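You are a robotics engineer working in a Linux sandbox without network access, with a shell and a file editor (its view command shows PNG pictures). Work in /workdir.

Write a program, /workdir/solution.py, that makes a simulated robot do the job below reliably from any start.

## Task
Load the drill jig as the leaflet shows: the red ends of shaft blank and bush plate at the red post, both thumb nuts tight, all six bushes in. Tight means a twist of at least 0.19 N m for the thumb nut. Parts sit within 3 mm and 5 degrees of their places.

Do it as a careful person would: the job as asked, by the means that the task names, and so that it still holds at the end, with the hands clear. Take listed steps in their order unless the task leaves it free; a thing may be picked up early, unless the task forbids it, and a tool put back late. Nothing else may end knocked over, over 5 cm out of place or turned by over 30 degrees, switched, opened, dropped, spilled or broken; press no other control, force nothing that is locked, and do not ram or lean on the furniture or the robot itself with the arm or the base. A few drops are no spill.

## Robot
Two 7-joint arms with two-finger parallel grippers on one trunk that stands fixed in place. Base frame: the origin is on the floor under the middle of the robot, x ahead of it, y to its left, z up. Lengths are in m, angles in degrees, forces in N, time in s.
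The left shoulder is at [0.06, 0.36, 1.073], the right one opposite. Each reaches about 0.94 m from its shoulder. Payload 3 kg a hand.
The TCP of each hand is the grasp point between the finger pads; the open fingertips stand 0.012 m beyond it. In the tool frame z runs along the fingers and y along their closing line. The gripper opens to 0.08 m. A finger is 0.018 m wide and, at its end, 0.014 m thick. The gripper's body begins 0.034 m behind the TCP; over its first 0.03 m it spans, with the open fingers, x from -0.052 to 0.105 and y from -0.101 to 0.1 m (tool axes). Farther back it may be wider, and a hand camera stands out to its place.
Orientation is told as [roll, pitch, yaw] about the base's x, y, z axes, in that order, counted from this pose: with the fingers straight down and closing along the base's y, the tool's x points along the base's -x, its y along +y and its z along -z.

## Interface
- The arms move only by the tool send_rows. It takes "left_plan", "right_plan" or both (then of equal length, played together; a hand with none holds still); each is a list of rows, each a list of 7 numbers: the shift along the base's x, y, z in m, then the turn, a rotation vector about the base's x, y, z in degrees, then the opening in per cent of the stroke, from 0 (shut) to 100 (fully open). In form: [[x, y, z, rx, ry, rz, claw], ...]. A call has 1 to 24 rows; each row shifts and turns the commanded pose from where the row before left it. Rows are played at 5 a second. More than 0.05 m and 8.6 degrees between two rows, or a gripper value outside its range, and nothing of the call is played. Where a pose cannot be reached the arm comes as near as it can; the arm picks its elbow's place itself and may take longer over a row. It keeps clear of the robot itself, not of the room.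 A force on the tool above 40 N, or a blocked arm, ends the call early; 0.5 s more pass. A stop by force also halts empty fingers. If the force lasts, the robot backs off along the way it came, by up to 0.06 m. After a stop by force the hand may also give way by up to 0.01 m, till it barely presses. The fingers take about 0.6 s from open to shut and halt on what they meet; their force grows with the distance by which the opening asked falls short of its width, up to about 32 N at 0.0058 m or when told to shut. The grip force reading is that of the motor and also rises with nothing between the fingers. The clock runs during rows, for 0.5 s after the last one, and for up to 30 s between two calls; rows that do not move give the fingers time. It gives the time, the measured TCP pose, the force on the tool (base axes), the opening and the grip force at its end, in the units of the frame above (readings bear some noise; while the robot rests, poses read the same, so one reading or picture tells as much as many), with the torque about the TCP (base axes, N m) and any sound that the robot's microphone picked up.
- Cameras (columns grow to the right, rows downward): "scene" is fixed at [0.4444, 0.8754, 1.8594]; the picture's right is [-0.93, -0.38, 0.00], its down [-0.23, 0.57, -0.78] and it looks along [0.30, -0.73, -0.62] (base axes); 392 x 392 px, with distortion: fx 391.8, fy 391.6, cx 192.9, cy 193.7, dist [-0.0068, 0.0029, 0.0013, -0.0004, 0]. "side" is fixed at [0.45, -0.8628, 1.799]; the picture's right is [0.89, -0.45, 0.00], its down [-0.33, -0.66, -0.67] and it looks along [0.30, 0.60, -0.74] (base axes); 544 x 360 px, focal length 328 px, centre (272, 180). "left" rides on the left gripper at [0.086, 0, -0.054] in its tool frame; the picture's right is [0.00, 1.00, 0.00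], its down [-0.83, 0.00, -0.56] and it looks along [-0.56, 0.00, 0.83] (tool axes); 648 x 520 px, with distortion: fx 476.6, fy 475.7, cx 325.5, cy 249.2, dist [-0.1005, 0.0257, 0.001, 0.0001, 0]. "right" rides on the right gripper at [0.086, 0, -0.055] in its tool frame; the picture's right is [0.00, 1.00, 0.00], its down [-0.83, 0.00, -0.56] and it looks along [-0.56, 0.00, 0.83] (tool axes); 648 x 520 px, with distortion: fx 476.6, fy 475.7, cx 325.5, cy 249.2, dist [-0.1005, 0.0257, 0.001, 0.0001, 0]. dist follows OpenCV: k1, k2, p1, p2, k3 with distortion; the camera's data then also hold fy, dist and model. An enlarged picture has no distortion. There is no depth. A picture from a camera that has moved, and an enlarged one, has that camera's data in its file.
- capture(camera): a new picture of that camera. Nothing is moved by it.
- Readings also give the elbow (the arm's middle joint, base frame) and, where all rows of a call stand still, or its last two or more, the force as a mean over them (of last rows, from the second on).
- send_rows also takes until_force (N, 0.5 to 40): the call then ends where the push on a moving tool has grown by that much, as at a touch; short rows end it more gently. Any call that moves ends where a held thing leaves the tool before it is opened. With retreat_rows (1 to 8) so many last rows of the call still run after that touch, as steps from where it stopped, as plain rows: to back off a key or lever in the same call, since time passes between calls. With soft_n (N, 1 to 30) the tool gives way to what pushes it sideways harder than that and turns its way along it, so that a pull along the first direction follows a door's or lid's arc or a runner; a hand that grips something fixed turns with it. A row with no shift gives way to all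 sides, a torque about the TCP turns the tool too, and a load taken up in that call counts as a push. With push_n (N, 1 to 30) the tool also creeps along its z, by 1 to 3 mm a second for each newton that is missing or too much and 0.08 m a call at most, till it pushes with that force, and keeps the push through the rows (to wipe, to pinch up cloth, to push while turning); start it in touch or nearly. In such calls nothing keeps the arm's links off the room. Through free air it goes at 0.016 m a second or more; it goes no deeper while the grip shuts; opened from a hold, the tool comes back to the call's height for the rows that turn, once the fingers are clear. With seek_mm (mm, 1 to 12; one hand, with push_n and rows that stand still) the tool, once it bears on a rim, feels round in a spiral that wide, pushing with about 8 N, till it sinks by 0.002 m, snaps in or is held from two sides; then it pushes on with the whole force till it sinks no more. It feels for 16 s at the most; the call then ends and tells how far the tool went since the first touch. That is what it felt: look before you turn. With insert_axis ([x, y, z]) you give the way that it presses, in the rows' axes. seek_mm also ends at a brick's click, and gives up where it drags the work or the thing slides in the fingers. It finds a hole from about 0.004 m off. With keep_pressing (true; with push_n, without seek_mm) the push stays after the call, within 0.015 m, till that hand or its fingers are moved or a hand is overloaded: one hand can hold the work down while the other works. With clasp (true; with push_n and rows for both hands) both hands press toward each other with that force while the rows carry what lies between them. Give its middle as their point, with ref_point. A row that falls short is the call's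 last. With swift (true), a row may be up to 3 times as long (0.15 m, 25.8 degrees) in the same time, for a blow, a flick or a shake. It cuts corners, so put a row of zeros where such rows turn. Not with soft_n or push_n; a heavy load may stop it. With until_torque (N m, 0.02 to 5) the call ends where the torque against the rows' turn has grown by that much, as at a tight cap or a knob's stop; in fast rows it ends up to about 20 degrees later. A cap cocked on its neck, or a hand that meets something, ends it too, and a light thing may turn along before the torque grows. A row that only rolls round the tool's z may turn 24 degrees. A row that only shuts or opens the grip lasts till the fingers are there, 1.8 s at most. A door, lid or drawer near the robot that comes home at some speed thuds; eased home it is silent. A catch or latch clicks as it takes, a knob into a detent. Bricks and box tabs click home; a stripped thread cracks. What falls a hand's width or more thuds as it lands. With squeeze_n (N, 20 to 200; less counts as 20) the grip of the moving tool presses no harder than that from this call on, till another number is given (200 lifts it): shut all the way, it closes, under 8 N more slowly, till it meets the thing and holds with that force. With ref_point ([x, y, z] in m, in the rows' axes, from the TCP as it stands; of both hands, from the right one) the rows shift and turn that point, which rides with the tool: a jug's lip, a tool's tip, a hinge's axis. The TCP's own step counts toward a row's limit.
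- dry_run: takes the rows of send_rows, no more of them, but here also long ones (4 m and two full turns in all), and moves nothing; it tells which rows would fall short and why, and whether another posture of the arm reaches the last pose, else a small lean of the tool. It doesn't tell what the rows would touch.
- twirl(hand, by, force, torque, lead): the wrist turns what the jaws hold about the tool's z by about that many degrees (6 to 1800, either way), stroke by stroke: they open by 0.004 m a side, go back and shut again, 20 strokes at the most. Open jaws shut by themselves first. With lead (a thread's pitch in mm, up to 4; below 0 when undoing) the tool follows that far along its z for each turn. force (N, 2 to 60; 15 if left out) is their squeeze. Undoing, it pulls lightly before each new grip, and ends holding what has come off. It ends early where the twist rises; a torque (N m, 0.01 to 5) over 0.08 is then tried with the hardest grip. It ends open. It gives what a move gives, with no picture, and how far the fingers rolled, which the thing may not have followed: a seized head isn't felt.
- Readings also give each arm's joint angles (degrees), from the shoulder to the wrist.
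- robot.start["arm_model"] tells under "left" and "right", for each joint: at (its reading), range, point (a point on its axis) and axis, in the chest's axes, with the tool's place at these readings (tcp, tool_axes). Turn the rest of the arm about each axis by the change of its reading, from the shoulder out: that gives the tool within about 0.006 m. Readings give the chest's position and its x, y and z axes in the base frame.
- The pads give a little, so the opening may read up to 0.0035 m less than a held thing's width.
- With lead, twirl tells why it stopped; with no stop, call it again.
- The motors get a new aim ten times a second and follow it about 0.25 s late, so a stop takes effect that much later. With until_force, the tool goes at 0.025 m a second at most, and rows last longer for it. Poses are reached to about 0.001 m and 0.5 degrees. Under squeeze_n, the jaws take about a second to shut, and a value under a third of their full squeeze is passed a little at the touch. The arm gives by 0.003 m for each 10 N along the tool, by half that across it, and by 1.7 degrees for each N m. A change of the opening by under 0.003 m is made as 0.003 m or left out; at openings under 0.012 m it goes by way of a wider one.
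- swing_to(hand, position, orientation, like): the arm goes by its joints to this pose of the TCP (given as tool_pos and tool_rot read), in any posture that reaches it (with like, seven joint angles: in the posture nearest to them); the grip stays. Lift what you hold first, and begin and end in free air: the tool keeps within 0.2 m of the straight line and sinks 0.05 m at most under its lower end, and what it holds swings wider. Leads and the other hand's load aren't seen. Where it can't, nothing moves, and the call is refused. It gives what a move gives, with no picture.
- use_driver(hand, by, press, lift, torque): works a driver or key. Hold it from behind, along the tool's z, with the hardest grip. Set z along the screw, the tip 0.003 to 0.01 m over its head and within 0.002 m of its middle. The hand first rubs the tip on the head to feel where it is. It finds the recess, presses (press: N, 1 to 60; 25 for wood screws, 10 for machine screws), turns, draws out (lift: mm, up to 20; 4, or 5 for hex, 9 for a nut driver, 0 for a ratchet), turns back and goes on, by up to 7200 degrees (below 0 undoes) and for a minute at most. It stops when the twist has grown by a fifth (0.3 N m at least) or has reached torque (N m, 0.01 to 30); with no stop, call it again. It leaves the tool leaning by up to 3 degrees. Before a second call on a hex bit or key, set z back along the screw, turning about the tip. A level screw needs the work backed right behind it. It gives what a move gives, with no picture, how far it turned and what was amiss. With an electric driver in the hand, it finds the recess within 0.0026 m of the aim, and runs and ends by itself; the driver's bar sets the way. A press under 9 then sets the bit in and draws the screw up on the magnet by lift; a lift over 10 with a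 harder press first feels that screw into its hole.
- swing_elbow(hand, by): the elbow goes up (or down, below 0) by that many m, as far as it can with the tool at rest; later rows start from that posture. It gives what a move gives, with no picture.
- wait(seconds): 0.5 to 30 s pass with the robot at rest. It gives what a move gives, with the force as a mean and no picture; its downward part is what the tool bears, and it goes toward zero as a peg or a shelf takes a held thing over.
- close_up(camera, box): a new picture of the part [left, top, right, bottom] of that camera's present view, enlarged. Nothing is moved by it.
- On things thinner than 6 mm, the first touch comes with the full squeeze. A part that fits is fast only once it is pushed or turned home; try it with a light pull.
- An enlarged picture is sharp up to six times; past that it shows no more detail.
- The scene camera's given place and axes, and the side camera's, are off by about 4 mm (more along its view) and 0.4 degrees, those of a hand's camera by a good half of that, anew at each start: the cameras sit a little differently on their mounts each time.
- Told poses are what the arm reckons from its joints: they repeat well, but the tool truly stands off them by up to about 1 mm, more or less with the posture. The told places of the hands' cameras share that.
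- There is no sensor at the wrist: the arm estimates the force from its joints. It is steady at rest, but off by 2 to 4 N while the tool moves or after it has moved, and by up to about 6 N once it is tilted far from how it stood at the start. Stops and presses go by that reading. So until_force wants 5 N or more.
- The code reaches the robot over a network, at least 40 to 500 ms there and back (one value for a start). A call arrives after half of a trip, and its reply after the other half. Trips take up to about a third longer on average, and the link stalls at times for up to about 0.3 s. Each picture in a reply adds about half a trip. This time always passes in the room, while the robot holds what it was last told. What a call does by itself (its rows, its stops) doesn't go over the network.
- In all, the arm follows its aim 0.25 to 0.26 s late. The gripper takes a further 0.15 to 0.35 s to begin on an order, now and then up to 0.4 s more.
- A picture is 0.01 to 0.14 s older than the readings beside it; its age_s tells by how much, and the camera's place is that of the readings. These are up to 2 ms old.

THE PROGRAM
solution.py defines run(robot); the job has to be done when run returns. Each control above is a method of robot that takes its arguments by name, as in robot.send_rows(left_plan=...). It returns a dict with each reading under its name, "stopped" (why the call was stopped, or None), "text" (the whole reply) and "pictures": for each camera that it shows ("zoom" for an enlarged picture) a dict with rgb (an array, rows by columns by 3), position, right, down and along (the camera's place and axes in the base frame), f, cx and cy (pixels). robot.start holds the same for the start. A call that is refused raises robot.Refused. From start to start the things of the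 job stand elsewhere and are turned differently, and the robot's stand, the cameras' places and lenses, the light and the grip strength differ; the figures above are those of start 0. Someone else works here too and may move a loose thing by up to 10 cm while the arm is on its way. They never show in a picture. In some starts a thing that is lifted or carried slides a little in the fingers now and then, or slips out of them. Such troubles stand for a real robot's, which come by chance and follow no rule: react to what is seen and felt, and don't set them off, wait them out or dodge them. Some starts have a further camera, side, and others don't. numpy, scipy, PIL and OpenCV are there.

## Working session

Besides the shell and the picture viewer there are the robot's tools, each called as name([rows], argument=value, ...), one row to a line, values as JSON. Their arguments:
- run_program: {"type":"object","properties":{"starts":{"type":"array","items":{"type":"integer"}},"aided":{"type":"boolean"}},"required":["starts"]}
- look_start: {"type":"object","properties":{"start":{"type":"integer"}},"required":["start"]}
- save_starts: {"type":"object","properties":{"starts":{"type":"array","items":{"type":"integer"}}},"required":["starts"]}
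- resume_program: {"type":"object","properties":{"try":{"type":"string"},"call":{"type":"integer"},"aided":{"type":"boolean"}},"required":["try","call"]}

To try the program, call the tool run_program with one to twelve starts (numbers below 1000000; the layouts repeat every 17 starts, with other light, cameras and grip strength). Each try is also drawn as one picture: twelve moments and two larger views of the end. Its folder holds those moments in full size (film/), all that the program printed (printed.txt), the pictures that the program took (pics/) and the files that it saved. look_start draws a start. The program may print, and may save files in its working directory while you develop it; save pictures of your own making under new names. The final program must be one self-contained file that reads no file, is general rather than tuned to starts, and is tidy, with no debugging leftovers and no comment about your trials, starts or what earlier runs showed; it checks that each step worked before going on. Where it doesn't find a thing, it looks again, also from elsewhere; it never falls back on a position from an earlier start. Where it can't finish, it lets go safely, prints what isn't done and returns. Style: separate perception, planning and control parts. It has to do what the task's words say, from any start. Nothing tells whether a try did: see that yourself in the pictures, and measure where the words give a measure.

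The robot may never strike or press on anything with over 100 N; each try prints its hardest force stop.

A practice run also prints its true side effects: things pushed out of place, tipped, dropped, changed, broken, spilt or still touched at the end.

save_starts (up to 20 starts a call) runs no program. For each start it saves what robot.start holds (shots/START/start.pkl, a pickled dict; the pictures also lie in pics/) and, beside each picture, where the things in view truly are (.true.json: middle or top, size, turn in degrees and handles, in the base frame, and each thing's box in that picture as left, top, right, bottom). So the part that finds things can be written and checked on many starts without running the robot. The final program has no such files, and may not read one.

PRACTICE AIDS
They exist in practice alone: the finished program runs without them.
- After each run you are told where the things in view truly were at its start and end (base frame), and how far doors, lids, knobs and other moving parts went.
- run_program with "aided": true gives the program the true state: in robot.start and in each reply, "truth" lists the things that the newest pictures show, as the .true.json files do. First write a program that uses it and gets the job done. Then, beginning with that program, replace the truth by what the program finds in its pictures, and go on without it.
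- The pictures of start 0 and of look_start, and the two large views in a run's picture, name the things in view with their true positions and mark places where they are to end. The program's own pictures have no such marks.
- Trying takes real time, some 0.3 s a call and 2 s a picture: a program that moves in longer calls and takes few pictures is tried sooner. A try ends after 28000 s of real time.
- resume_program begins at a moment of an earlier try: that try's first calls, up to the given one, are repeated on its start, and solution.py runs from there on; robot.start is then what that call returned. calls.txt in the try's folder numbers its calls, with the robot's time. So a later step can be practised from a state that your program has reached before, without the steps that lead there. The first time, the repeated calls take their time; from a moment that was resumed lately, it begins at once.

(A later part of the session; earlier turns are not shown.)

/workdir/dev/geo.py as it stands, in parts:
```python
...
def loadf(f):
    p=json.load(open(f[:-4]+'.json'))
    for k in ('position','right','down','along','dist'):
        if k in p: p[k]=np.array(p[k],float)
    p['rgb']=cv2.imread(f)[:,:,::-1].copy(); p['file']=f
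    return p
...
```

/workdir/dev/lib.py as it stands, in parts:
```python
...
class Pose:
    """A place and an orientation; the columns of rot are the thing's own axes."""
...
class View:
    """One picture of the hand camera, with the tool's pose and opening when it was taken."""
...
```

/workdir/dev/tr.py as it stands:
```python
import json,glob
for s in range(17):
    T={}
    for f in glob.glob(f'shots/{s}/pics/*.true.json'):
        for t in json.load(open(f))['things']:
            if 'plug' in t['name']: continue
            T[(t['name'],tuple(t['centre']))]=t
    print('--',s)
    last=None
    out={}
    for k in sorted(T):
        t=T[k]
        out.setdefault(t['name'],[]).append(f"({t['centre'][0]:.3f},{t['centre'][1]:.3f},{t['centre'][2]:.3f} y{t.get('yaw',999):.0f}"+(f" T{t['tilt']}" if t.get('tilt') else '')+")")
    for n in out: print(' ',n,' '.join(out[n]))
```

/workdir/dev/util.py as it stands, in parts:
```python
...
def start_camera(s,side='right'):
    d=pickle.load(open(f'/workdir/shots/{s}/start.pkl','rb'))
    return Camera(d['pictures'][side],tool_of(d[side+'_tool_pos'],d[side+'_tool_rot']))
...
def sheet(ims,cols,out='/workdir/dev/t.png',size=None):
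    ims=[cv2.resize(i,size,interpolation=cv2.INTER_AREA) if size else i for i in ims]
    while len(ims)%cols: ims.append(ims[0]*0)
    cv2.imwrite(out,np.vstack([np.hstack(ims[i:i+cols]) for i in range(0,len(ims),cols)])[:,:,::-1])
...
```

```bash
cd /workdir && cat dev/exp3.py; python3 dev/tr.py | head -70
```

```text
def run(robot):
    g=Rig(robot); a=g.arm
    vees=truth_of(robot,'vee block'); pt=truth_of(robot,'bush plate')[0]; sh=truth_of(robot,'shaft blank')[0]; nuts=truth_of(robot,'thumb nut'); bushes=truth_of(robot,'drill bush')
    g.left.move(Pose([0.38,0.45,1.2],hand_rot(0)))
    jig,plate=calibrate(g,Pose([sh['centre'][0]+.148,sh['centre'][1],0.8],turn(Z,-90)),Pose([*pt['centre'][:2],0.8],turn(Z,pt['yaw'])))
    def pick(grasp,gap):
        a.opening=gap; a.move(grasp.shifted(.06*Z)); a.move(grasp,speed=.05)
        a.set_gap(0,3); at=a.pose
        a.move(grasp.shifted(.085*Z),speed=.08); g.say('up'); return at
    def down(goal,above,force=8):
        a.move(goal.shifted(above*Z),speed=.04); a.settle_at(goal.shifted(above*Z)); print('  above',(a.pose.pos-goal.pos)*1000,a.force)
        a.move(goal.shifted(-.003*Z),speed=.01,until_force=force); print('  down',(a.pose.pos-goal.pos)*1000,a.force,extra(a))
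    def seek(goal,n=10):
        a.take_over(robot.send_rows(**a.plan([[0]*6]*3),push_n=n,seek_mm=4)); print('  seek',(a.pose.pos-goal.pos)*1000,extra(a))
    def tr(name): g.look(); print([(t['centre'],t['yaw'],t['tilt']) for t in g.truth if t['name']==name])
    for k,t in enumerate(vees):
        yaw=wrap(t['yaw'],180)
        v=g.see(t['centre'],yaw,10,0.17,0.035)
        b=Body(vee_edges,Pose([*t['centre'][:2],jig.pos[2]],turn(Z,yaw)),[.01,.01,.001,0,0,10]); fit_bodies([v],[b])
        hold=pick(Pose(b.pose([0,0,.026]),hand_rot(heading(b.pose.axis(0)))),.054).inverse()@b.pose
        goal=jig@Pose([POCKET_X[k],0,POCKET_FLOOR],turn(Z,180*k))@hold.inverse()
        a.move(goal.shifted(.06*Z)); down(goal,.009)
        if a.pose.pos[2]>goal.pos[2]+.002: seek(goal)
        a.set_gap(.05,3); a.move(goal.shifted(.06*Z),speed=.08)
    V=[g.see(np.array(sh['centre'])+dy*Y,0,20,0.2) for dy in (.07,-.07)]
    b=Body(shaft_edges,Pose(sh['centre'],turn(Z,90)),[.005,.005,.002,0,0,2]); fit_bodies(V,[b]); print(show(b))
    hold=pick(Pose(b.pose([0,0,.004]),hand_rot(heading(b.pose.axis(0))-180)),.03).inverse()@b.pose
    g.look(tag='shaft')
    goal=jig@Pose([0,0,.0381])@hold.inverse()
    a.move(goal.shifted(.07*Z)); a.move(goal.shifted(.02*Z),speed=.06); g.look(tag='shaft'); down(goal,.006,5)
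    a.set_gap(.03,3); a.move(goal.shifted(.06*Z),speed=.08); tr('shaft blank')
    hold=pick(Pose(plate([0,0,.014]),hand_rot(heading(plate.axis(0)))),.05).inverse()@plate
    goal=jig@Pose([0,0,SHOULDER_TOP])@hold.inverse()
    a.move(goal.shifted(.045*Z),rest=2); v=g.look(tag='plate')
    b=Body(plate_edges,a.pose@hold,[.003,.003,.003,2,2,2]); fit_bodies([v],[b]); h=v.tool.inverse()@b.pose; print('held',(h.pos-hold.pos)*1000,turn_vector(h.rot@hold.rot.T),b.support,b.seen)
    down(goal,.030,12)
    if a.pose.pos[2]>goal.pos[2]+.003: seek(goal,15)
    a.set_gap(.05,3); a.move(goal.shifted(.06*Z),speed=.08); tr('bush plate')
    for k,t in enumerate(nuts):
        v=g.see(t['centre'],0,20,0.17,0.03)
        b=Body(nut_edges,Pose([*t['centre'][:2],jig.pos[2]]),[.01,.01,.001,0,0,0]); fit_bodies([v],[b]); print(show(b))
        hold=pick(Pose(b.pose([0,0,.015]),hand_rot(0)),.044).inverse()@b.pose
        goal=jig@Pose([POST_X*(1 if t['centre'][1]<-.25 else -1),0,STUD_TOP],turn(Z,90+90))@hold.inverse()
        a.move(goal.shifted(.02*Z),rest=2); g.look(tag='nut'); down(goal,.004,6); g.look(tag='nut'); tr('thumb nut')
        for i in range(4):
            a.take_over(robot.twirl(hand='right',by=1800,force=15,torque=0.3,lead=1.25)); print('  twirl',(a.pose.pos-goal.pos)*1000,hand_angles(a.pose.rot),a.gap,a.text.split()[1],extra(a)); tr('thumb nut')
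            if i>0 and abs(a.pose.pos[2]-z)<.0007: break
            z=a.pose.pos[2]
        a.set_gap(.044,3); a.move(Pose(goal.pos+.06*Z,a.pose.rot),speed=.08)
    for k,t in enumerate(bushes[:3]):
        v=g.see(t['centre'],0,25,0.16,0.02)
        b=Body(bush_edges,Pose(np.array(t['centre'])-.01*Z),[.005,.005,.001,0,0,0]); fit_bodies([v],[b]); print(show(b))
        hold=pick(Pose(b.pose([0,0,.023]),hand_rot(0)),.03).inverse()@b.pose
        goal=jig@Pose([BUSH_HOLE_X[k],0,SHOULDER_TOP+.002],turn(Z,90+90))@hold.inverse()
        a.move(Pose(goal.pos+.05*Z,a.pose.rot)); a.move(goal.shifted(.02*Z),rest=2); g.look(tag='bush')
        down(goal.shifted(k*0.7*MM*X),.013,8)
        if a.pose.pos[2]>goal.pos[2]+.002: seek(goal)
        a.set_gap(.03,3); a.move(goal.shifted(.05*Z),speed=.08); tr('drill bush')
-- 0
  bush plate (0.541,-0.266,0.806 y-85)
  drill bush (0.489,-0.054,0.810 y127) (0.534,0.010,0.815 y-90) (0.570,-0.026,0.815 y-90) (0.609,0.091,0.810 y49) (0.662,-0.018,0.810 y115) (0.697,-0.103,0.810 y103)
  shaft blank (0.474,-0.230,0.819 y90)
  thumb nut (0.444,-0.014,0.807 y17) (0.467,-0.471,0.807 y-99)
  vee block (0.543,-0.488,0.815 y-9) (0.632,-0.508,0.815 y-13)
-- 1
  bush plate (0.630,-0.269,0.806 y92)
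  drill bush (0.608,-0.040,0.810 y-65) (0.670,0.003,0.810 y127) (0.689,-0.107,0.807 y98 T69) (0.761,-0.093,0.810 y46) (0.775,-0.041,0.810 y-138) (0.781,0.015,0.810 y13)
  shaft blank (0.574,-0.280,0.819 y90)
  thumb nut (0.540,-0.498,0.807 y178) (0.541,-0.022,0.807 y35)
  vee block (0.664,-0.514,0.815 y-128) (0.766,-0.529,0.815 y-3)
-- 2
  bush plate (0.491,-0.249,0.806 y-92)
  drill bush (0.484,0.010,0.815 y-90) (0.520,0.010,0.815 y-105) (0.569,0.060,0.810 y78) (0.608,0.009,0.810 y-156) (0.609,-0.055,0.810 y-173) (0.609,0.072,0.810 y-6)
  driven roller (0.748,-0.410,0.850 y999)
  idle roller (0.722,-0.410,0.850 y999)
  power key of the roller stand (0.692,-0.410,0.821 y999)
  shaft blank (0.424,-0.230,0.819 y90)
  thumb nut (0.400,-0.470,0.807 y-44) (0.412,-0.013,0.807 y71)
  vee block (0.493,-0.458,0.815 y-156) (0.630,-0.249,0.815 y-38)
-- 3
  bush plate (0.577,-0.278,0.806 y-88)
  drill bush (0.584,-0.076,0.815 y-90) (0.584,-0.040,0.815 y-90) (0.634,0.030,0.810 y32) (0.695,-0.034,0.808 y-93 T90) (0.702,-0.106,0.808 y-8 T90) (0.744,0.007,0.810 y-125)
  driven roller (0.848,-0.460,0.850 y999)
  idle roller (0.822,-0.460,0.850 y999)
  power key of the roller stand (0.792,-0.460,0.821 y999)
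  shaft blank (0.524,-0.280,0.819 y90)
  thumb nut (0.497,-0.481,0.807 y-141) (0.510,0.007,0.807 y46)
  vee block (0.586,-0.530,0.815 y135) (0.733,-0.267,0.815 y-25)
-- 4
  bush plate (0.566,-0.210,0.806 y-88)
  drill bush (0.521,-0.002,0.810 y52) (0.584,-0.026,0.815 y-90) (0.592,0.044,0.808 y0 T90) (0.622,-0.062,0.807 y61 T69) (0.679,0.110,0.810 y-44) (0.738,0.000,0.810 y12)
  shaft blank (0.524,-0.230,0.819 y90)
  thumb nut (0.504,-0.056,0.807 y-77) (0.570,-0.401,0.807 y-113)
  vee block (0.624,-0.418,0.815 y-16) (0.746,-0.367,0.815 y-52)
-- 5
  bush plate (0.531,-0.300,0.806 y-92)
  drill bush (0.467,-0.043,0.810 y22) (0.486,-0.003,0.810 y150) (0.628,0.022,0.810 y-51) (0.669,0.040,0.810 y143) (0.688,-0.211,0.810 y-61) (0.689,-0.072,0.810 y-145)
  shaft blank (0.474,-0.280,0.819 y90)
  thumb nut (0.445,-0.493,0.807 y20) (0.489,-0.116,0.807 y158)
  vee block (0.492,-0.547,0.815 y76) (0.565,-0.524,0.815 y77)
-- 6
  bush plate (0.545,-0.211,0.806 y-86)
  drill bush (0.466,-0.058,0.810 y-96) (0.534,-0.026,0.815 y-90) (0.551,0.073,0.810 y171) (0.590,0.104,0.810 y-119) (0.611,-0.057,0.810 y-114) (0.674,-0.021,0.810 y23)
  driven roller (0.798,-0.410,0.850 y999)
  idle roller (0.772,-0.410,0.850 y999)
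  power key of the roller stand (0.742,-0.410,0.821 y999)
  shaft blank (0.474,-0.230,0.819 y90)
  thumb nut (0.468,-0.008,0.807 y-88) (0.522,-0.503,0.807 y-64)
  vee block (0.648,-0.430,0.815 y-8) (0.696,-0.302,0.815 y169)
-- 7
  bush plate (0.583,-0.208,0.806 y-102)
  dial arm (0.838,0.566,0.925 y999)
  dial plunger (0.825,0.570,0.874 y999)
  drill bush (0.513,0.024,0.810 y-6) (0.649,0.114,0.810 y-38) (0.650,-0.062,0.810 y0) (0.715,0.056,0.810 y-47) (0.732,-0.008,0.810 y23) (0.734,-0.054,0.810 y-77)
  idle roller (0.822,-0.410,0.850 y999)
  power key of the roller stand (0.792,-0.410,0.821 y999)
  shaft blank (0.524,-0.230,0.819 y90)
  thumb nut (0.512,-0.025,0.807 y-93) (0.521,-0.405,0.807 y98)
  vee block (0.573,-0.493,0.815 y161) (0.724,-0.485,0.815 y-48)
-- 8
  bush plate (0.548,-0.263,0.806 y-90)
  drill bush (0.543,-0.009,0.810 y25) (0.597,-0.111,0.810 y140) (0.632,-0.108,0.810 y8) (0.643,-0.024,0.810 y168) (0.669,-0.097,0.810 y-38) (0.686,-0.058,0.810 y-26)
  idle roller (0.772,-0.460,0.850 y999)
  power key of the roller stand (0.742,-0.460,0.821 y999)
  shaft blank (0.474,-0.280,0.819 y90)
  thumb nut (0.474,-0.021,0.807 y136) (0.492,-0.463,0.807 y-87)
  vee block (0.487,-0.525,0.815 y-9) (0.633,-0.508,0.815 y151)
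-- 9
```

run_program(starts=[27,28,29,30,32,33], aided=true)

```text
start 27: the program ran to its end; ended at 94 s after 65 calls; force stops 0; side effects: none; picture: runs/011_start27/film.png
truly, at the start (base frame, m): vee block middle [0.481, -0.473, 0.815], turned -8.0 degrees; vee block middle [0.637, -0.429, 0.815], turned -3.0 degrees; shaft blank middle [0.424, -0.23, 0.819], turned 90.0 degrees; bush plate middle [0.487, -0.227, 0.806], turned -91.0 degrees; drill bush middle [0.436, 0.049, 0.81], turned 108.0 degrees; drill bush middle [0.482, 0.068, 0.81], turned -106.0 degrees; drill bush middle [0.547, 0.089, 0.81], turned -8.0 degrees; drill bush middle [0.605, 0.015, 0.81], turned -177.0 degrees; drill bush middle [0.641, -0.175, 0.81], turned 10.0 degrees; drill bush middle [0.606, 0.063, 0.81], turned -110.0 degrees; thumb nut middle [0.423, -0.041, 0.807], turned -33.0 degrees; thumb nut middle [0.451, -0.41, 0.807], turned -7.0 degrees; green plug middle [0.413, 0.121, 0.806], turned -180.0 degrees; red plug middle [0.444, 0.126, 0.806], turned 0.0 degrees; blue plug middle [0.471, 0.121, 0.806], turned -180.0 degrees; yellow plug middle [0.5, 0.126, 0.806], turned -180.0 degrees
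truly, at the end (base frame, m): vee block middle [0.481, -0.473, 0.815], turned -8.0 degrees; vee block middle [0.637, -0.429, 0.815], turned -3.0 degrees; shaft blank middle [0.424, -0.23, 0.819], turned 90.0 degrees; bush plate middle [0.487, -0.227, 0.806], turned -91.0 degrees; drill bush middle [0.436, 0.049, 0.81], turned 108.0 degrees; drill bush middle [0.482, 0.068, 0.81], turned -106.0 degrees; drill bush middle [0.547, 0.089, 0.81], turned -8.0 degrees; drill bush middle [0.605, 0.015, 0.81], turned -177.0 degrees; drill bush middle [0.641, -0.175, 0.81], turned 10.0 degrees; drill bush middle [0.606, 0.063, 0.81], turned -110.0 degrees; thumb nut middle [0.423, -0.041, 0.807], turned -33.0 degrees; thumb nut middle [0.451, -0.41, 0.807], turned -7.0 degrees; power key of the roller stand middle [0.692, -0.41, 0.821], slid to -0.0 (shut 0.0, open 0.002); idle roller middle [0.722, -0.41, 0.85], turned to 0.0 degrees (shut 0.0, open 360.0); driven roller middle [0.748, -0.41, 0.85], turned to 0.0 degrees (shut 0.0, open 360.0)
truly, parts that move: power key of the roller stand slides from 0 (shut) to 2 (open) mm: -0 at the start, -0 to -0 on the way, -0 at the end; idle roller turns from 0 (shut) to 360 (open) degrees: 0 at the start, 0 to 0 on the way, 0 at the end; driven roller turns from 0 (shut) to 360 (open) degrees: 0 at the start, 0 to 0 on the way, 0 at the end

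start 28: the program ran to its end; ended at 89 s after 65 calls; force stops 0; side effects: none; picture: runs/011_start28/film.png
truly, at the start (base frame, m): vee block middle [0.522, -0.506, 0.815], turned 17.0 degrees; vee block middle [0.708, -0.437, 0.815], turned 48.0 degrees; shaft blank middle [0.524, -0.23, 0.819], turned 90.0 degrees; bush plate middle [0.587, -0.216, 0.806], turned -84.0 degrees; drill bush middle [0.505, -0.018, 0.81], turned 175.0 degrees; drill bush middle [0.722, 0.024, 0.81], turned -25.0 degrees; drill bush middle [0.744, 0.095, 0.81], turned -123.0 degrees; drill bush middle [0.62, -0.026, 0.815], turned -90.0 degrees; drill bush middle [0.65, 0.076, 0.81], turned 135.0 degrees; drill bush middle [0.661, -0.059, 0.81], turned 25.0 degrees; thumb nut middle [0.515, 0.03, 0.807], turned 19.0 degrees; thumb nut middle [0.643, -0.493, 0.807], turned 36.0 degrees; green plug middle [0.513, 0.121, 0.806], turned -180.0 degrees; red plug middle [0.544, 0.126, 0.806], turned 0.0 degrees; blue plug middle [0.571, 0.121, 0.806], turned -180.0 degrees; yellow plug middle [0.6, 0.126, 0.806], turned -180.0 degrees
truly, at the end (base frame, m): vee block middle [0.522, -0.506, 0.815], turned 17.0 degrees; vee block middle [0.708, -0.437, 0.815], turned 48.0 degrees; shaft blank middle [0.524, -0.23, 0.819], turned 90.0 degrees; bush plate middle [0.587, -0.216, 0.806], turned -84.0 degrees; drill bush middle [0.505, -0.018, 0.81], turned 175.0 degrees; drill bush middle [0.722, 0.024, 0.81], turned -25.0 degrees; drill bush middle [0.744, 0.095, 0.81], turned -123.0 degrees; drill bush middle [0.62, -0.026, 0.815], turned -90.0 degrees; drill bush middle [0.65, 0.076, 0.81], turned 135.0 degrees; drill bush middle [0.661, -0.059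, 0.81], turned 25.0 degrees; thumb nut middle [0.515, 0.03, 0.807], turned 19.0 degrees; thumb nut middle [0.643, -0.493, 0.807], turned 36.0 degrees; idle roller middle [0.822, -0.41, 0.85], turned to 0.0 degrees (shut 0.0, open 360.0); driven roller middle [0.848, -0.41, 0.85], turned to 0.0 degrees (shut 0.0, open 360.0)
truly, parts that move: idle roller turns from 0 (shut) to 360 (open) degrees: 0 at the start, 0 to 0 on the way, 0 at the end; power key of the roller stand slides from 0 (shut) to 2 (open) mm: -0 at the start, -0 to -0 on the way, -0 at the end; driven roller turns from 0 (shut) to 360 (open) degrees: 0 at the start, 0 to 0 on the way, 0 at the end
short -0.04 0.06 0.47 0.002010258372719836 [  5.2   7.1  15.4 125.6  -3.   47.6  22.2] None
short [0.744, 0.095, 0.81] 0.726 0.007304746323766729 [19.5 72.3 12.8 30.3 22.4 79.7 84.2] None
short [0.744, 0.095, 0.81] 0.711 0.044985962111642054 [15.9 71.2 22.8 34.  12.2 78.  85. ] None
short [0.65, 0.076, 0.81] 0.623 0.11505815954122886 [17.9 74.2 23.6 27.   8.  84.3 81. ] None

start 29: the program ran to its end; ended at 89 s after 65 calls; force stops 0; side effects: none; picture: runs/011_start29/film.png
truly, at the start (base frame, m): vee block middle [0.563, -0.548, 0.815], turned -21.0 degrees; vee block middle [0.637, -0.631, 0.815], turned 138.0 degrees; shaft blank middle [0.524, -0.33, 0.819], turned 90.0 degrees; bush plate middle [0.588, -0.33, 0.806], turned 90.0 degrees; drill bush middle [0.658, -0.058, 0.81], turned 129.0 degrees; drill bush middle [0.539, -0.053, 0.81], turned -39.0 degrees; drill bush middle [0.68, -0.097, 0.81], turned 25.0 degrees; drill bush middle [0.557, -0.116, 0.81], turned 12.0 degrees; drill bush middle [0.73, -0.052, 0.81], turned -14.0 degrees; drill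 bush middle [0.743, -0.176, 0.81], turned 116.0 degrees; thumb nut middle [0.527, -0.156, 0.807], turned 17.0 degrees; thumb nut middle [0.521, -0.491, 0.807], turned 58.0 degrees; green plug middle [0.513, 0.021, 0.806], turned -180.0 degrees; red plug middle [0.544, 0.026, 0.806], turned 0.0 degrees; blue plug middle [0.571, 0.021, 0.806], turned -180.0 degrees; yellow plug middle [0.6, 0.026, 0.806], turned -180.0 degrees
truly, at the end (base frame, m): vee block middle [0.563, -0.548, 0.815], turned -21.0 degrees; vee block middle [0.637, -0.631, 0.815], turned 138.0 degrees; shaft blank middle [0.524, -0.33, 0.819], turned 90.0 degrees; bush plate middle [0.588, -0.33, 0.806], turned 90.0 degrees; drill bush middle [0.658, -0.058, 0.81], turned 129.0 degrees; drill bush middle [0.539, -0.053, 0.81], turned -39.0 degrees; drill bush middle [0.68, -0.097, 0.81], turned 25.0 degrees; drill bush middle [0.557, -0.116, 0.81], turned 12.0 degrees; drill bush middle [0.73, -0.052, 0.81], turned -14.0 degrees; drill bush middle [0.743, -0.176, 0.81], turned 116.0 degrees; thumb nut middle [0.527, -0.156, 0.807], turned 17.0 degrees; thumb nut middle [0.521, -0.491, 0.807], turned 58.0 degrees; power key of the roller stand middle [0.792, -0.51, 0.821], slid to -0.0 (shut 0.0, open 0.002); idle roller middle [0.822, -0.51, 0.85], turned to 0.0 degrees (shut 0.0, open 360.0); driven roller middle [0.849, -0.51, 0.85], turned to 0.0 degrees (shut 0.0, open 360.0)
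truly, parts that move: idle roller turns from 0 (shut) to 360 (open) degrees: 0 at the start, 0 to 0 on the way, 0 at the end; driven roller turns from 0 (shut) to 360 (open) degrees: 0 at the start, 0 to 0 on the way, 0 at the end; power key of the roller stand slides from 0 (shut) to 2 (open) mm: -0 at the start, -0 to -0 on the way, -0 at the end

start 30: the program ran to its end; ended at 88 s after 65 calls; force stops 0; side effects: none; picture: runs/011_start30/film.png
truly, at the start (base frame, m): vee block middle [0.676, -0.546, 0.815], turned -93.0 degrees; vee block middle [0.634, -0.487, 0.815], turned -29.0 degrees; shaft blank middle [0.474, -0.28, 0.819], turned 90.0 degrees; bush plate middle [0.543, -0.3, 0.806], turned -96.0 degrees; drill bush middle [0.659, 0.06, 0.81], turned 104.0 degrees; drill bush middle [0.568, -0.015, 0.81], turned 115.0 degrees; drill bush middle [0.589, -0.112, 0.81], turned -16.0 degrees; drill bush middle [0.661, -0.031, 0.81], turned 145.0 degrees; drill bush middle [0.692, -0.103, 0.81], turned 17.0 degrees; drill bush middle [0.64, -0.077, 0.807], turned -155.0 degrees; thumb nut middle [0.475, -0.005, 0.807], turned -113.0 degrees; thumb nut middle [0.515, -0.538, 0.807], turned 138.0 degrees; yellow plug middle [0.55, 0.076, 0.806], turned -180.0 degrees; blue plug middle [0.521, 0.071, 0.806], turned -180.0 degrees; red plug middle [0.494, 0.076, 0.806], turned 0.0 degrees; green plug middle [0.463, 0.071, 0.806], turned -180.0 degrees
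truly, at the end (base frame, m): vee block middle [0.676, -0.546, 0.815], turned -93.0 degrees; vee block middle [0.634, -0.487, 0.815], turned -29.0 degrees; shaft blank middle [0.474, -0.28, 0.819], turned 90.0 degrees; bush plate middle [0.543, -0.3, 0.806], turned -96.0 degrees; drill bush middle [0.659, 0.06, 0.81], turned 104.0 degrees; drill bush middle [0.568, -0.015, 0.81], turned 115.0 degrees; drill bush middle [0.589, -0.112, 0.81], turned -16.0 degrees; drill bush middle [0.661, -0.031, 0.81], turned 145.0 degrees; drill bush middle [0.692, -0.103, 0.81], turned 17.0 degrees; drill bush middle [0.64, -0.077, 0.807], turned -155.0 degrees; thumb nut middle [0.475, -0.005, 0.807], turned -113.0 degrees; thumb nut middle [0.515, -0.538, 0.807], turned 138.0 degrees; power key of the roller stand middle [0.742, -0.46, 0.821], slid to -0.0 (shut 0.0, open 0.002); idle roller middle [0.772, -0.46, 0.85], turned to 0.0 degrees (shut 0.0, open 360.0); driven roller middle [0.798, -0.46, 0.85], turned to 0.0 degrees (shut 0.0, open 360.0)
truly, parts that move: idle roller turns from 0 (shut) to 360 (open) degrees: 0 at the start, 0 to 0 on the way, 0 at the end; power key of the roller stand slides from 0 (shut) to 2 (open) mm: -0 at the start, -0 to -0 on the way, -0 at the end; driven roller turns from 0 (shut) to 360 (open) degrees: 0 at the start, 0 to 0 on the way, 0 at the end; digital scale tare button slides from 0 (shut) to 2 (open) mm: -0 at the start, -0 to -0 on the way, -0 at the end

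start 32: the program ran to its end; ended at 112 s after 65 calls; force stops 0; side effects: none; picture: runs/011_start32/film.png
truly, at the start (base frame, m): vee block middle [0.65, -0.473, 0.815], turned 71.0 degrees; vee block middle [0.531, -0.495, 0.815], turned -6.0 degrees; shaft blank middle [0.474, -0.28, 0.819], turned 90.0 degrees; bush plate middle [0.536, -0.301, 0.806], turned -91.0 degrees; drill bush middle [0.583, -0.122, 0.81], turned 151.0 degrees; drill bush middle [0.503, -0.082, 0.81], turned 37.0 degrees; drill bush middle [0.661, 0.053, 0.81], turned -77.0 degrees; drill bush middle [0.51, 0.021, 0.81], turned 60.0 degrees; drill bush middle [0.667, 0.013, 0.81], turned -84.0 degrees; drill bush middle [0.595, 0.035, 0.81], turned -87.0 degrees; thumb nut middle [0.45, -0.071, 0.807], turned -8.0 degrees; thumb nut middle [0.466, -0.543, 0.807], turned 150.0 degrees; green plug middle [0.463, 0.071, 0.806], turned 180.0 degrees; red plug middle [0.494, 0.076, 0.806], turned 0.0 degrees; blue plug middle [0.521, 0.071, 0.806], turned 180.0 degrees; yellow plug middle [0.55, 0.076, 0.806], turned 180.0 degrees
truly, at the end (base frame, m): vee block middle [0.65, -0.473, 0.815], turned 71.0 degrees; vee block middle [0.531, -0.495, 0.815], turned -6.0 degrees; shaft blank middle [0.474, -0.28, 0.819], turned 90.0 degrees; bush plate middle [0.536, -0.301, 0.806], turned -91.0 degrees; drill bush middle [0.583, -0.122, 0.81], turned 151.0 degrees; drill bush middle [0.503, -0.082, 0.81], turned 37.0 degrees; drill bush middle [0.661, 0.053, 0.81], turned -77.0 degrees; drill bush middle [0.51, 0.021, 0.81], turned 60.0 degrees; drill bush middle [0.667, 0.013, 0.81], turned -84.0 degrees; drill bush middle [0.595, 0.035, 0.81],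 turned -87.0 degrees; thumb nut middle [0.45, -0.071, 0.807], turned -8.0 degrees; thumb nut middle [0.466, -0.543, 0.807], turned 150.0 degrees; power key of the roller stand middle [0.742, -0.46, 0.821], slid to -0.0 (shut 0.0, open 0.002); idle roller middle [0.771, -0.46, 0.85], turned to 0.0 degrees (shut 0.0, open 360.0); driven roller middle [0.798, -0.46, 0.85], turned to 0.0 degrees (shut 0.0, open 360.0)
truly, parts that move: power key of the roller stand slides from 0 (shut) to 2 (open) mm: -0 at the start, -0 to -0 on the way, -0 at the end; idle roller turns from 0 (shut) to 360 (open) degrees: 0 at the start, 0 to 0 on the way, 0 at the end; driven roller turns from 0 (shut) to 360 (open) degrees: 0 at the start, 0 to 0 on the way, 0 at the end

start 33: the program ran to its end; ended at 117 s after 65 calls; force stops 0; side effects: none; picture: runs/011_start33/film.png
truly, at the start (base frame, m): vee block middle [0.574, -0.477, 0.815], turned 83.0 degrees; vee block middle [0.781, -0.428, 0.815], turned -134.0 degrees; shaft blank middle [0.574, -0.23, 0.819], turned 90.0 degrees; bush plate middle [0.632, -0.327, 0.806], turned -89.0 degrees; drill bush middle [0.672, -0.052, 0.81], turned 44.0 degrees; drill bush middle [0.754, 0.091, 0.81], turned -78.0 degrees; drill bush middle [0.688, 0.057, 0.81], turned 79.0 degrees; drill bush middle [0.761, -0.021, 0.81], turned 114.0 degrees; thumb nut middle [0.562, -0.028, 0.807], turned -81.0 degrees; thumb nut middle [0.547, -0.407, 0.807], turned -134.0 degrees
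truly, at the end (base frame, m): vee block middle [0.574, -0.477, 0.815], turned 83.0 degrees; vee block middle [0.781, -0.428, 0.815], turned -134.0 degrees; shaft blank middle [0.574, -0.23, 0.819], turned 90.0 degrees; bush plate middle [0.632, -0.327, 0.806], turned -89.0 degrees; thumb nut middle [0.562, -0.028, 0.807], turned -81.0 degrees; thumb nut middle [0.547, -0.407, 0.807], turned -134.0 degrees; power key of the roller stand middle [0.842, -0.41, 0.821], slid to -0.0 (shut 0.0, open 0.002); idle roller middle [0.871, -0.41, 0.85], turned to 0.0 degrees (shut 0.0, open 360.0); driven roller middle [0.898, -0.41, 0.85], turned to 0.0 degrees (shut 0.0, open 360.0)
truly, parts that move: idle roller turns from 0 (shut) to 360 (open) degrees: 0 at the start, 0 to 0 on the way, 0 at the end; power key of the roller stand slides from 0 (shut) to 2 (open) mm: -0 at the start, -0 to -0 on the way, -0 at the end; driven roller turns from 0 (shut) to 360 (open) degrees: 0 at the start, 0 to 0 on the way, 0 at the end; right bench drawer slides from 0 (shut) to 340 (open) mm: 0 at the start, 0 to 0 on the way, 0 at the end
short [0.781, -0.428, 0.815] 0.734 0.016101171027956662 [-17.3  72.5   4.5  24.7  22.  104.6  51.1] None
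short [0.754, 0.091, 0.81] 0.734 0.015173159490249114 [19.6 72.2 11.2 30.3 23.8 79.9 83.7] None
short [0.754, 0.091, 0.81] 0.716 0.0398509149433677 [19.1 74.  14.5 27.2 19.7 81.7 84.1] None
short [0.637, 0.075, 0.81] 0.612 0.11688985563041795 [16.7 71.5 27.2 32.   1.5 85.  77. ] None
```

```bash
cd /workdir && cat > dev/data.py <<'EOF'
import glob,pickle,numpy as np
from lib import *
import geo
from util import start_camera
def find_run(start):
    return sorted(glob.glob(f'/workdir/runs/0[01][019]_start{start}'))[-1]
def load_dir(d):
    log=pickle.load(open(d+'/log.pkl','rb'))
    fs=sorted(f for f in glob.glob(d+'/pics/*.png') if not f.split('/')[-1].startswith('000_'))
    fs.sort(key=lambda f:int(f.split('/')[-1].split('_')[0])); fs=fs[-len(log):]
    cam=start_camera(0); cam.told=Pose(*log[0]['told']); cam.mount=Pose(*log[0]['told'])
    cam.lens=geo.loadf(d+'/pics/000_right.png')
    V=[View(geo.loadf(f),cam,l['pos'],l['gap']) for f,l in zip(fs,log)]
    for v,l in zip(V,log): v.tag=l['tag']; v.log=l
    return cam,V
def load(start):
    d=find_run(start); cam,V=load_dir(d)
    return cam,V,pickle.load(open(d+'/truth.pkl','rb'))
STARTS=list(range(17,34))
EOF
cd dev && cat > v1.py <<'EOF'
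from util import *; import data
ims=[]
for s in (17,18,20,21,24,27,31,33,29):
    cam,V,T=data.load(s); ims.append(cv2.rotate(V[0].lens['rgb'],cv2.ROTATE_180))
sheet(ims,3,size=(560,450))
EOF
python3 v1.py; python3 -c "
import data
cam,V,T=data.load(33)
for t in T: print(t)
" | cut -c1-220
```

```text
{'name': 'vee block', 'centre': [0.574, -0.477, 0.815], 'size': [0.03, 0.036, 0.03], 'yaw': 83.0, 'tilt': 0, 'foot_top_z': [0.8, 0.83]}
{'name': 'vee block', 'centre': [0.781, -0.428, 0.815], 'size': [0.03, 0.036, 0.03], 'yaw': -134.0, 'tilt': 0, 'foot_top_z': [0.8, 0.83]}
{'name': 'shaft blank', 'centre': [0.574, -0.23, 0.819], 'size': [0.25, 0.01, 0.01], 'yaw': 90.0, 'tilt': 0, 'foot_top_z': [0.814, 0.824]}
{'name': 'bush plate', 'centre': [0.632, -0.327, 0.806], 'size': [0.298, 0.032, 0.012], 'yaw': -89.0, 'tilt': 0, 'foot_top_z': [0.8, 0.812]}
{'name': 'drill bush', 'centre': [0.672, -0.052, 0.81], 'size': [0.016, 0.016, 0.02], 'yaw': 44.0, 'tilt': 0, 'foot_top_z': [0.8, 0.82]}
{'name': 'drill bush', 'centre': [0.599, 0.066, 0.81], 'size': [0.016, 0.016, 0.02], 'yaw': -53.0, 'tilt': 0, 'foot_top_z': [0.8, 0.82]}
{'name': 'drill bush', 'centre': [0.754, 0.091, 0.81], 'size': [0.016, 0.016, 0.02], 'yaw': -78.0, 'tilt': 0, 'foot_top_z': [0.8, 0.82]}
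{'name': 'drill bush', 'centre': [0.688, 0.057, 0.81], 'size': [0.016, 0.016, 0.02], 'yaw': 79.0, 'tilt': 0, 'foot_top_z': [0.8, 0.82]}
{'name': 'drill bush', 'centre': [0.637, 0.075, 0.81], 'size': [0.016, 0.016, 0.02], 'yaw': -5.0, 'tilt': 0, 'foot_top_z': [0.8, 0.82]}
{'name': 'thumb nut', 'centre': [0.562, -0.028, 0.807], 'size': [0.026, 0.026, 0.014], 'yaw': -81.0, 'tilt': 0, 'foot_top_z': [0.8, 0.814]}
{'name': 'thumb nut', 'centre': [0.547, -0.407, 0.807], 'size': [0.026, 0.026, 0.014], 'yaw': -134.0, 'tilt': 0, 'foot_top_z': [0.8, 0.814]}
{'name': 'idle roller', 'centre': [0.871, -0.41, 0.85], 'moves': 'turns', 'axis': [0.0, -1.0, 0.0], 'pivot': [0.871, -0.41, 0.85], 'now': 0.0, 'shut_open': [0.0, 360.0]}
{'name': 'power key of the roller stand', 'centre': [0.842, -0.41, 0.821], 'handles': [[0.842, -0.41, 0.822]], 'moves': 'slides', 'axis': [0.0, 0.0, -1.0], 'now': -0.0, 'shut_open': [0.0, 0.002]}
{'name': 'driven roller', 'centre': [0.898, -0.41, 0.85], 'moves': 'turns', 'axis': [0.0, -1.0, 0.0], 'pivot': [0.898, -0.41, 0.85], 'now': 0.0, 'shut_open': [0.0, 360.0]}
{'name': 'reject crate', 'centre': [0.92, -0.09, 0.837], 'size': [0.3, 0.19, 0.075], 'yaw': -90.0, 'tilt': 0, 'foot_top_z': [0.8, 0.875]}
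{'name': 'drill bush', 'centre': [0.761, -0.021, 0.81], 'size': [0.016, 0.016, 0.02], 'yaw': 114.0, 'tilt': 0, 'foot_top_z': [0.8, 0.82]}
{'name': 'blue plug', 'centre': [0.621, 0.121, 0.806], 'size': [0.013, 0.013, 0.046], 'yaw': 180.0, 'tilt': 90, 'foot_top_z': [0.799, 0.814]}
{'name': 'yellow plug', 'centre': [0.65, 0.126, 0.806], 'size': [0.013, 0.013, 0.046], 'yaw': 180.0, 'tilt': 90, 'foot_top_z': [0.799, 0.814]}
{'name': 'green plug', 'centre': [0.563, 0.121, 0.806], 'size': [0.013, 0.013, 0.046], 'yaw': 180.0, 'tilt': 90, 'foot_top_z': [0.799, 0.814]}
{'name': 'red plug', 'centre': [0.594, 0.126, 0.806], 'size': [0.013, 0.013, 0.046], 'yaw': 0.0, 'tilt': 90, 'foot_top_z': [0.799, 0.814]}
```

View /workdir/dev/t.png

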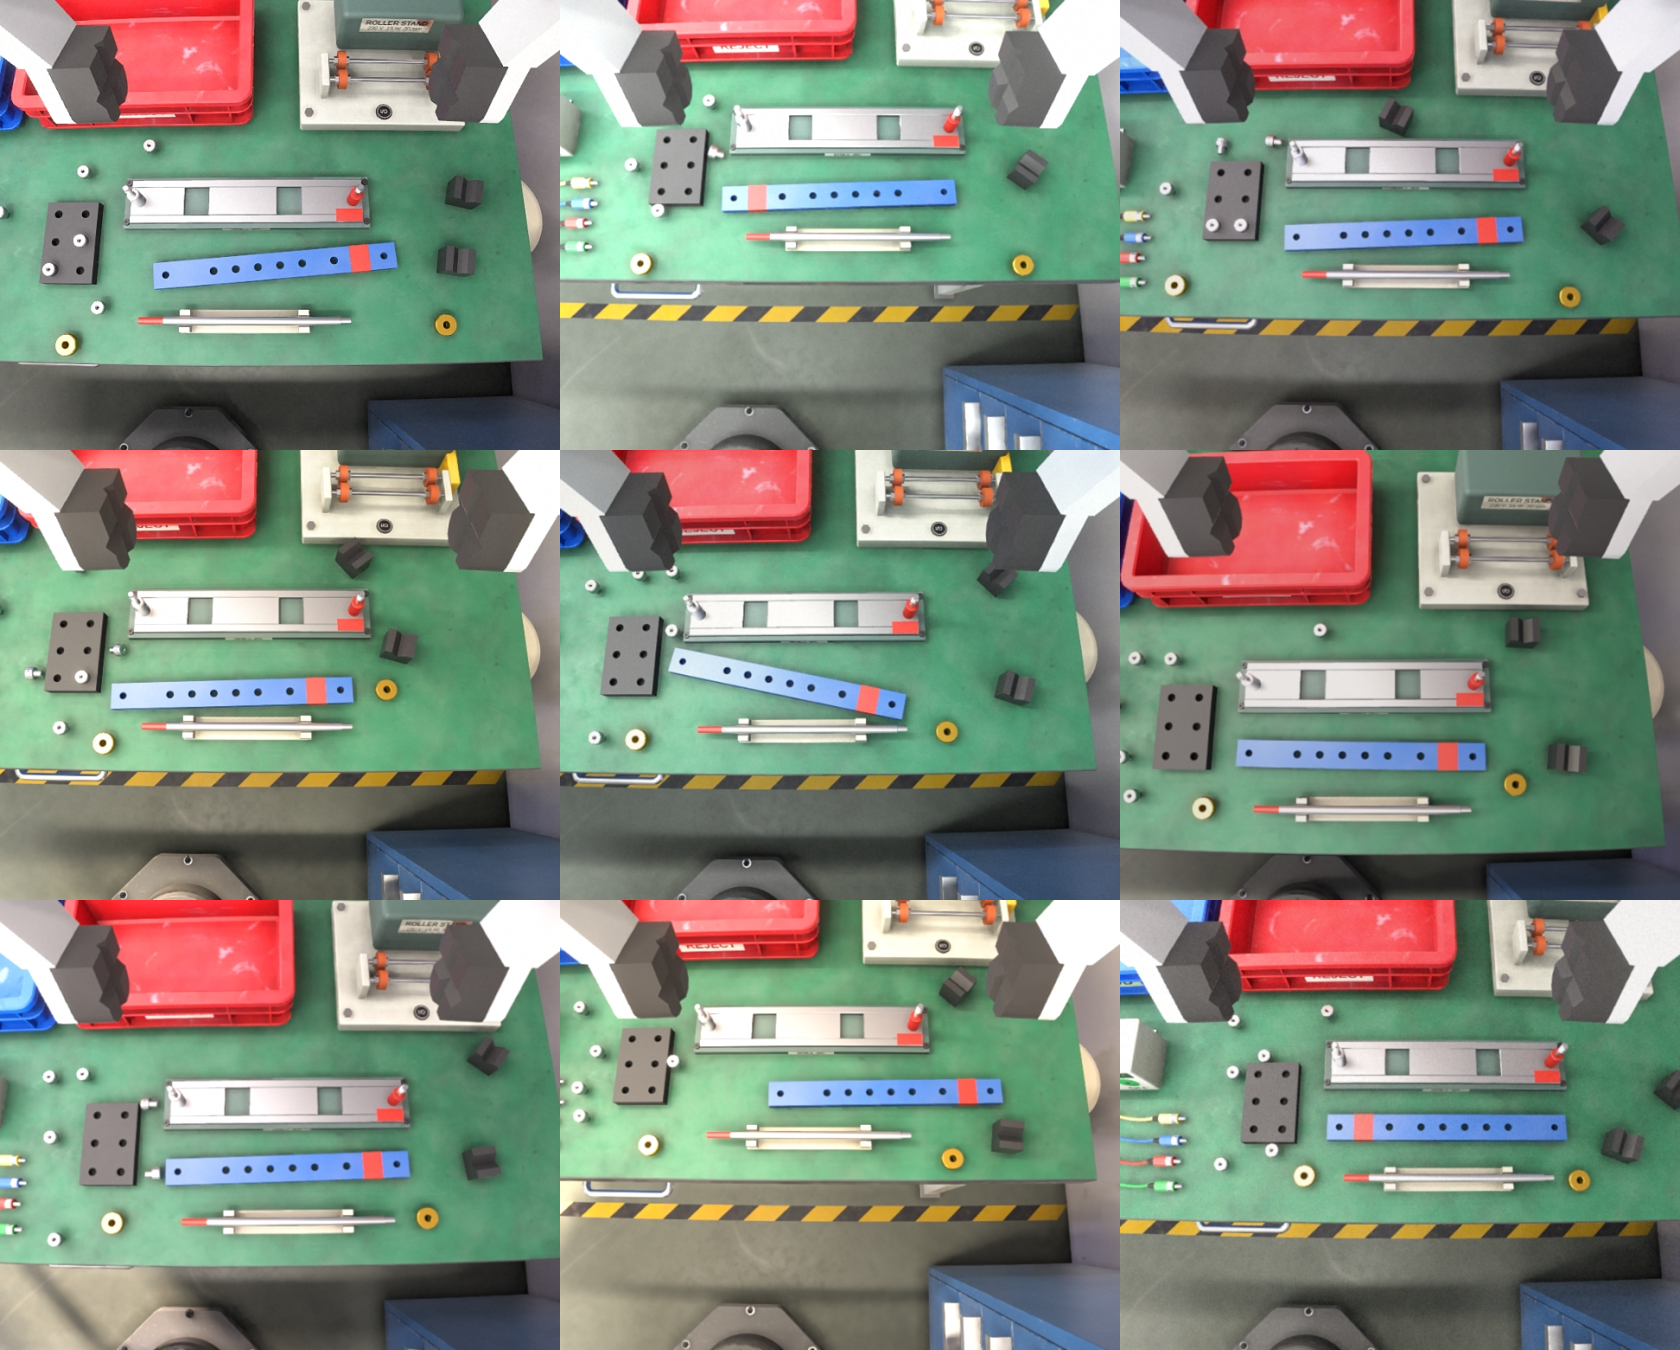

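```bash
cd /workdir/dev && cat > v2.py <<'EOF'
from util import *; import data
ims=[]
for s in (18,20,21,30,31):
    cam,V,T=data.load(s)
    for v in V:
        if isinstance(v.tag,dict) and v.tag['name']=='drill bush' and v.tag['tilt']>10:
            print(s,v.tag['centre'],v.tag['yaw'],v.tag['tilt'],v.tag['size'],v.tag['foot_top_z']); ims.append(v.lens['rgb'])
sheet(ims,4,size=(405,325))
EOF
python3 v2.py
```

```text
18 [0.689, -0.107, 0.807] 98.0 69 [0.016, 0.016, 0.02] [0.795, 0.819]
18 [0.689, -0.107, 0.807] 98.0 69 [0.016, 0.016, 0.02] [0.795, 0.819]
20 [0.702, -0.106, 0.808] -8.0 90 [0.016, 0.016, 0.02] [0.799, 0.817]
20 [0.695, -0.034, 0.808] -93.0 90 [0.016, 0.016, 0.02] [0.799, 0.817]
20 [0.695, -0.034, 0.808] -93.0 90 [0.016, 0.016, 0.02] [0.799, 0.817]
20 [0.702, -0.106, 0.808] -8.0 90 [0.016, 0.016, 0.02] [0.799, 0.817]
21 [0.622, -0.062, 0.807] 61.0 69 [0.016, 0.016, 0.02] [0.795, 0.819]
21 [0.592, 0.044, 0.808] 0.0 90 [0.016, 0.016, 0.02] [0.797, 0.819]
21 [0.592, 0.044, 0.808] 0.0 90 [0.016, 0.016, 0.02] [0.797, 0.819]
21 [0.622, -0.062, 0.807] 61.0 69 [0.016, 0.016, 0.02] [0.795, 0.819]
30 [0.64, -0.077, 0.807] -155.0 69 [0.016, 0.016, 0.02] [0.795, 0.819]
30 [0.64, -0.077, 0.807] -155.0 69 [0.016, 0.016, 0.02] [0.795, 0.819]
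31 [0.532, -0.115, 0.808] -177.0 90 [0.016, 0.016, 0.02] [0.797, 0.819]
31 [0.622, -0.105, 0.808] 179.0 90 [0.016, 0.016, 0.02] [0.797, 0.819]
31 [0.622, -0.105, 0.808] 179.0 90 [0.016, 0.016, 0.02] [0.797, 0.819]
31 [0.532, -0.115, 0.808] -177.0 90 [0.016, 0.016, 0.02] [0.797, 0.819]
```

View /workdir/dev/t.png

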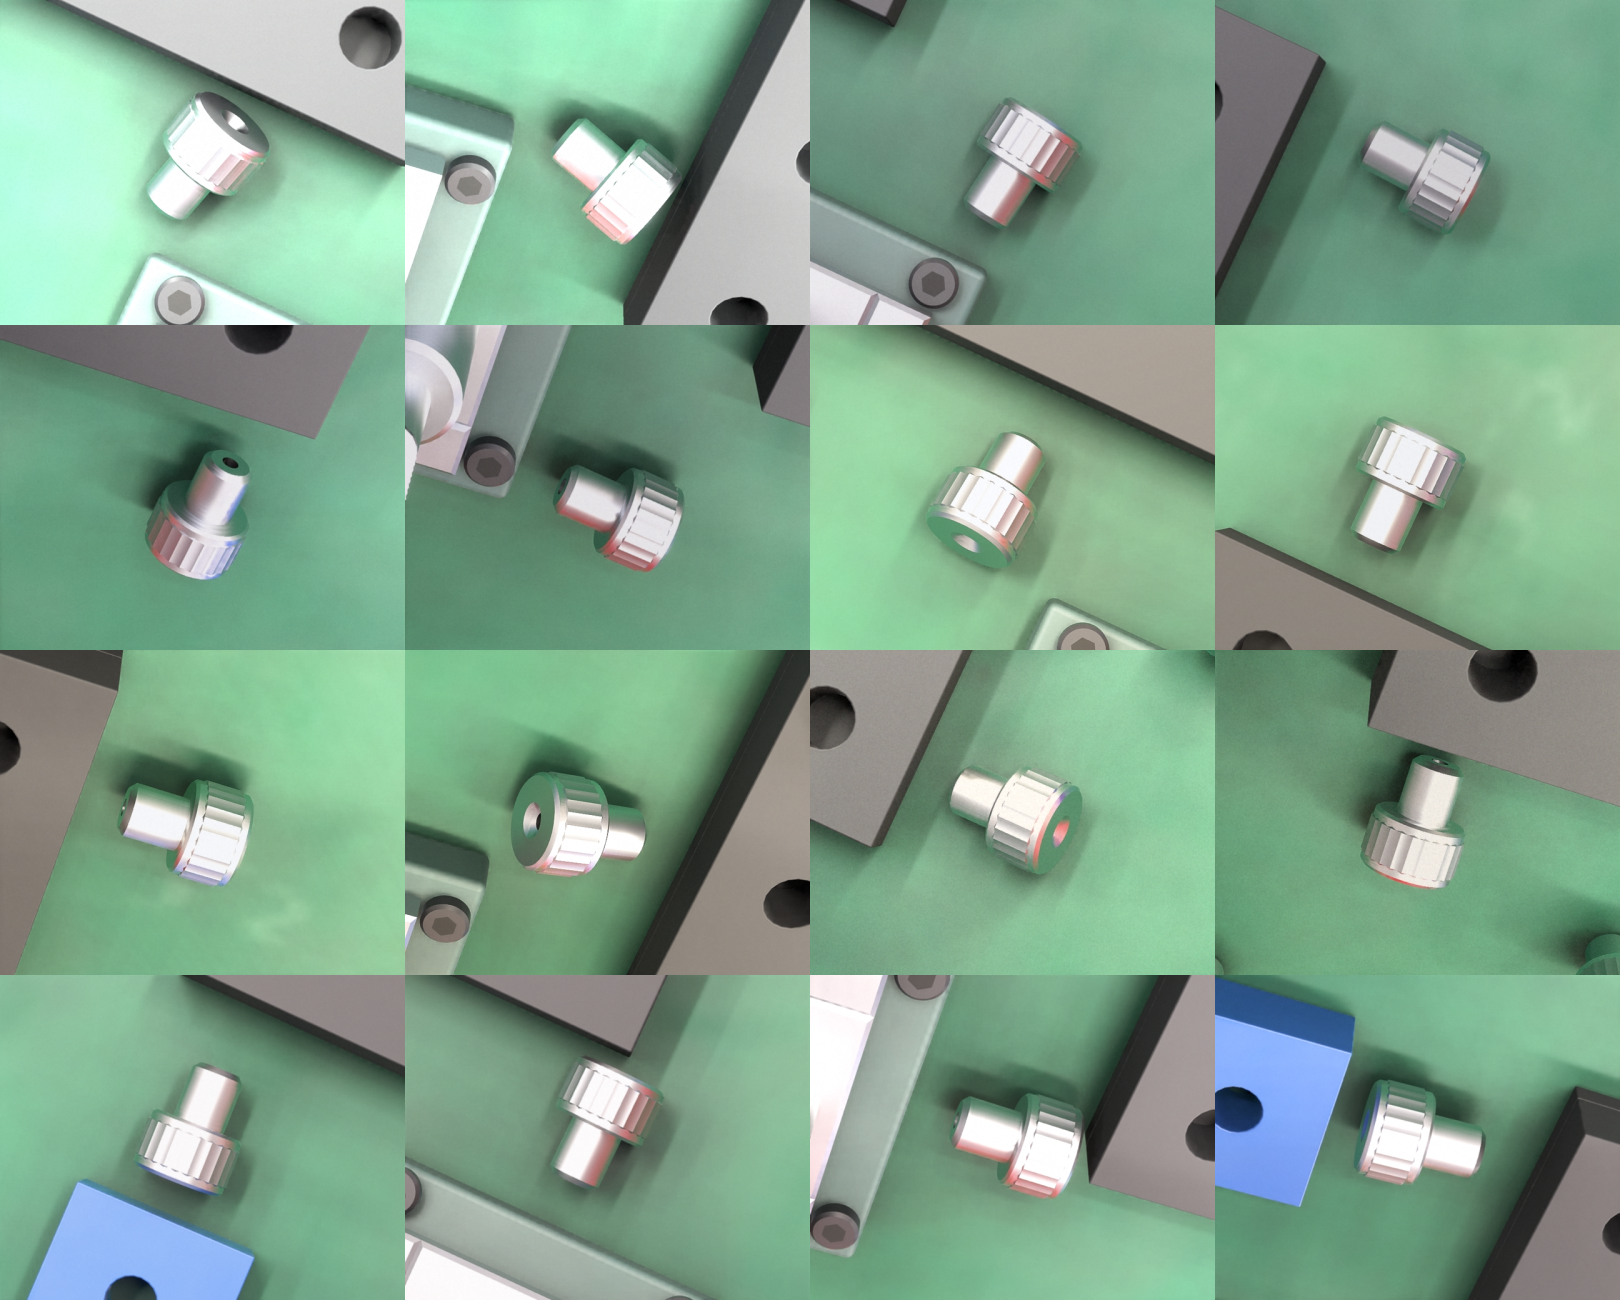

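```bash
cd /workdir/dev && cat > v3.py <<'EOF'
from util import *; import data,sys
def classes(v):
    im=v.image+4; R,G,B=im[...,0],im[...,1],im[...,2]
    g=(G-np.maximum(R,B))/G
    ref=np.median(g[g>0.12]); lum=np.median(G[g>0.12])
    green=np.clip((g/ref-0.35)/0.25,0,1)
    red=np.clip(((R-np.maximum(G,B))/R-0.25)/0.15,0,1)
    blue=np.clip(((B-np.maximum(R,G))/B-0.12)/0.1,0,1)
    yel=np.clip(((np.minimum(R,G)-B)/np.minimum(R,G)-0.15)/0.15,0,1)*(1-green)
    return green,red,blue,yel,ref,lum
ims=[]
for s,k in ((18,1),(18,6),(20,5),(21,8),(24,2),(27,9),(31,7),(33,3),(29,10),(22,1),(25,8),(30,4)):
    cam,V,T=data.load(s); v=V[k]
    green,red,blue,yel,ref,lum=classes(v); print(s,ref,lum)
    n=1-np.maximum.reduce([green,red,blue,yel])
    o=n[...,None]*v.image.mean(2,keepdims=True)+green[...,None]*[0,120,0]+red[...,None]*[255,0,0]+blue[...,None]*[0,0,255]+yel[...,None]*[255,200,0]
    ims.append(np.clip(o,0,255).astype(np.uint8))
sheet(ims,4,size=(480,385))
EOF
python3 v3.py
```

```text
18 0.211134 155.34247
18 0.18012573 182.38225
20 0.15418734 148.58002
21 0.24363416 175.73668
24 0.1919542 140.07858
27 0.20947805 123.511314
31 0.20533058 143.73743
33 0.25642 149.32959
29 0.19508292 143.62741
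22 0.254304 147.02733
25 0.22953624 172.0254
30 0.23419866 118.72137
```

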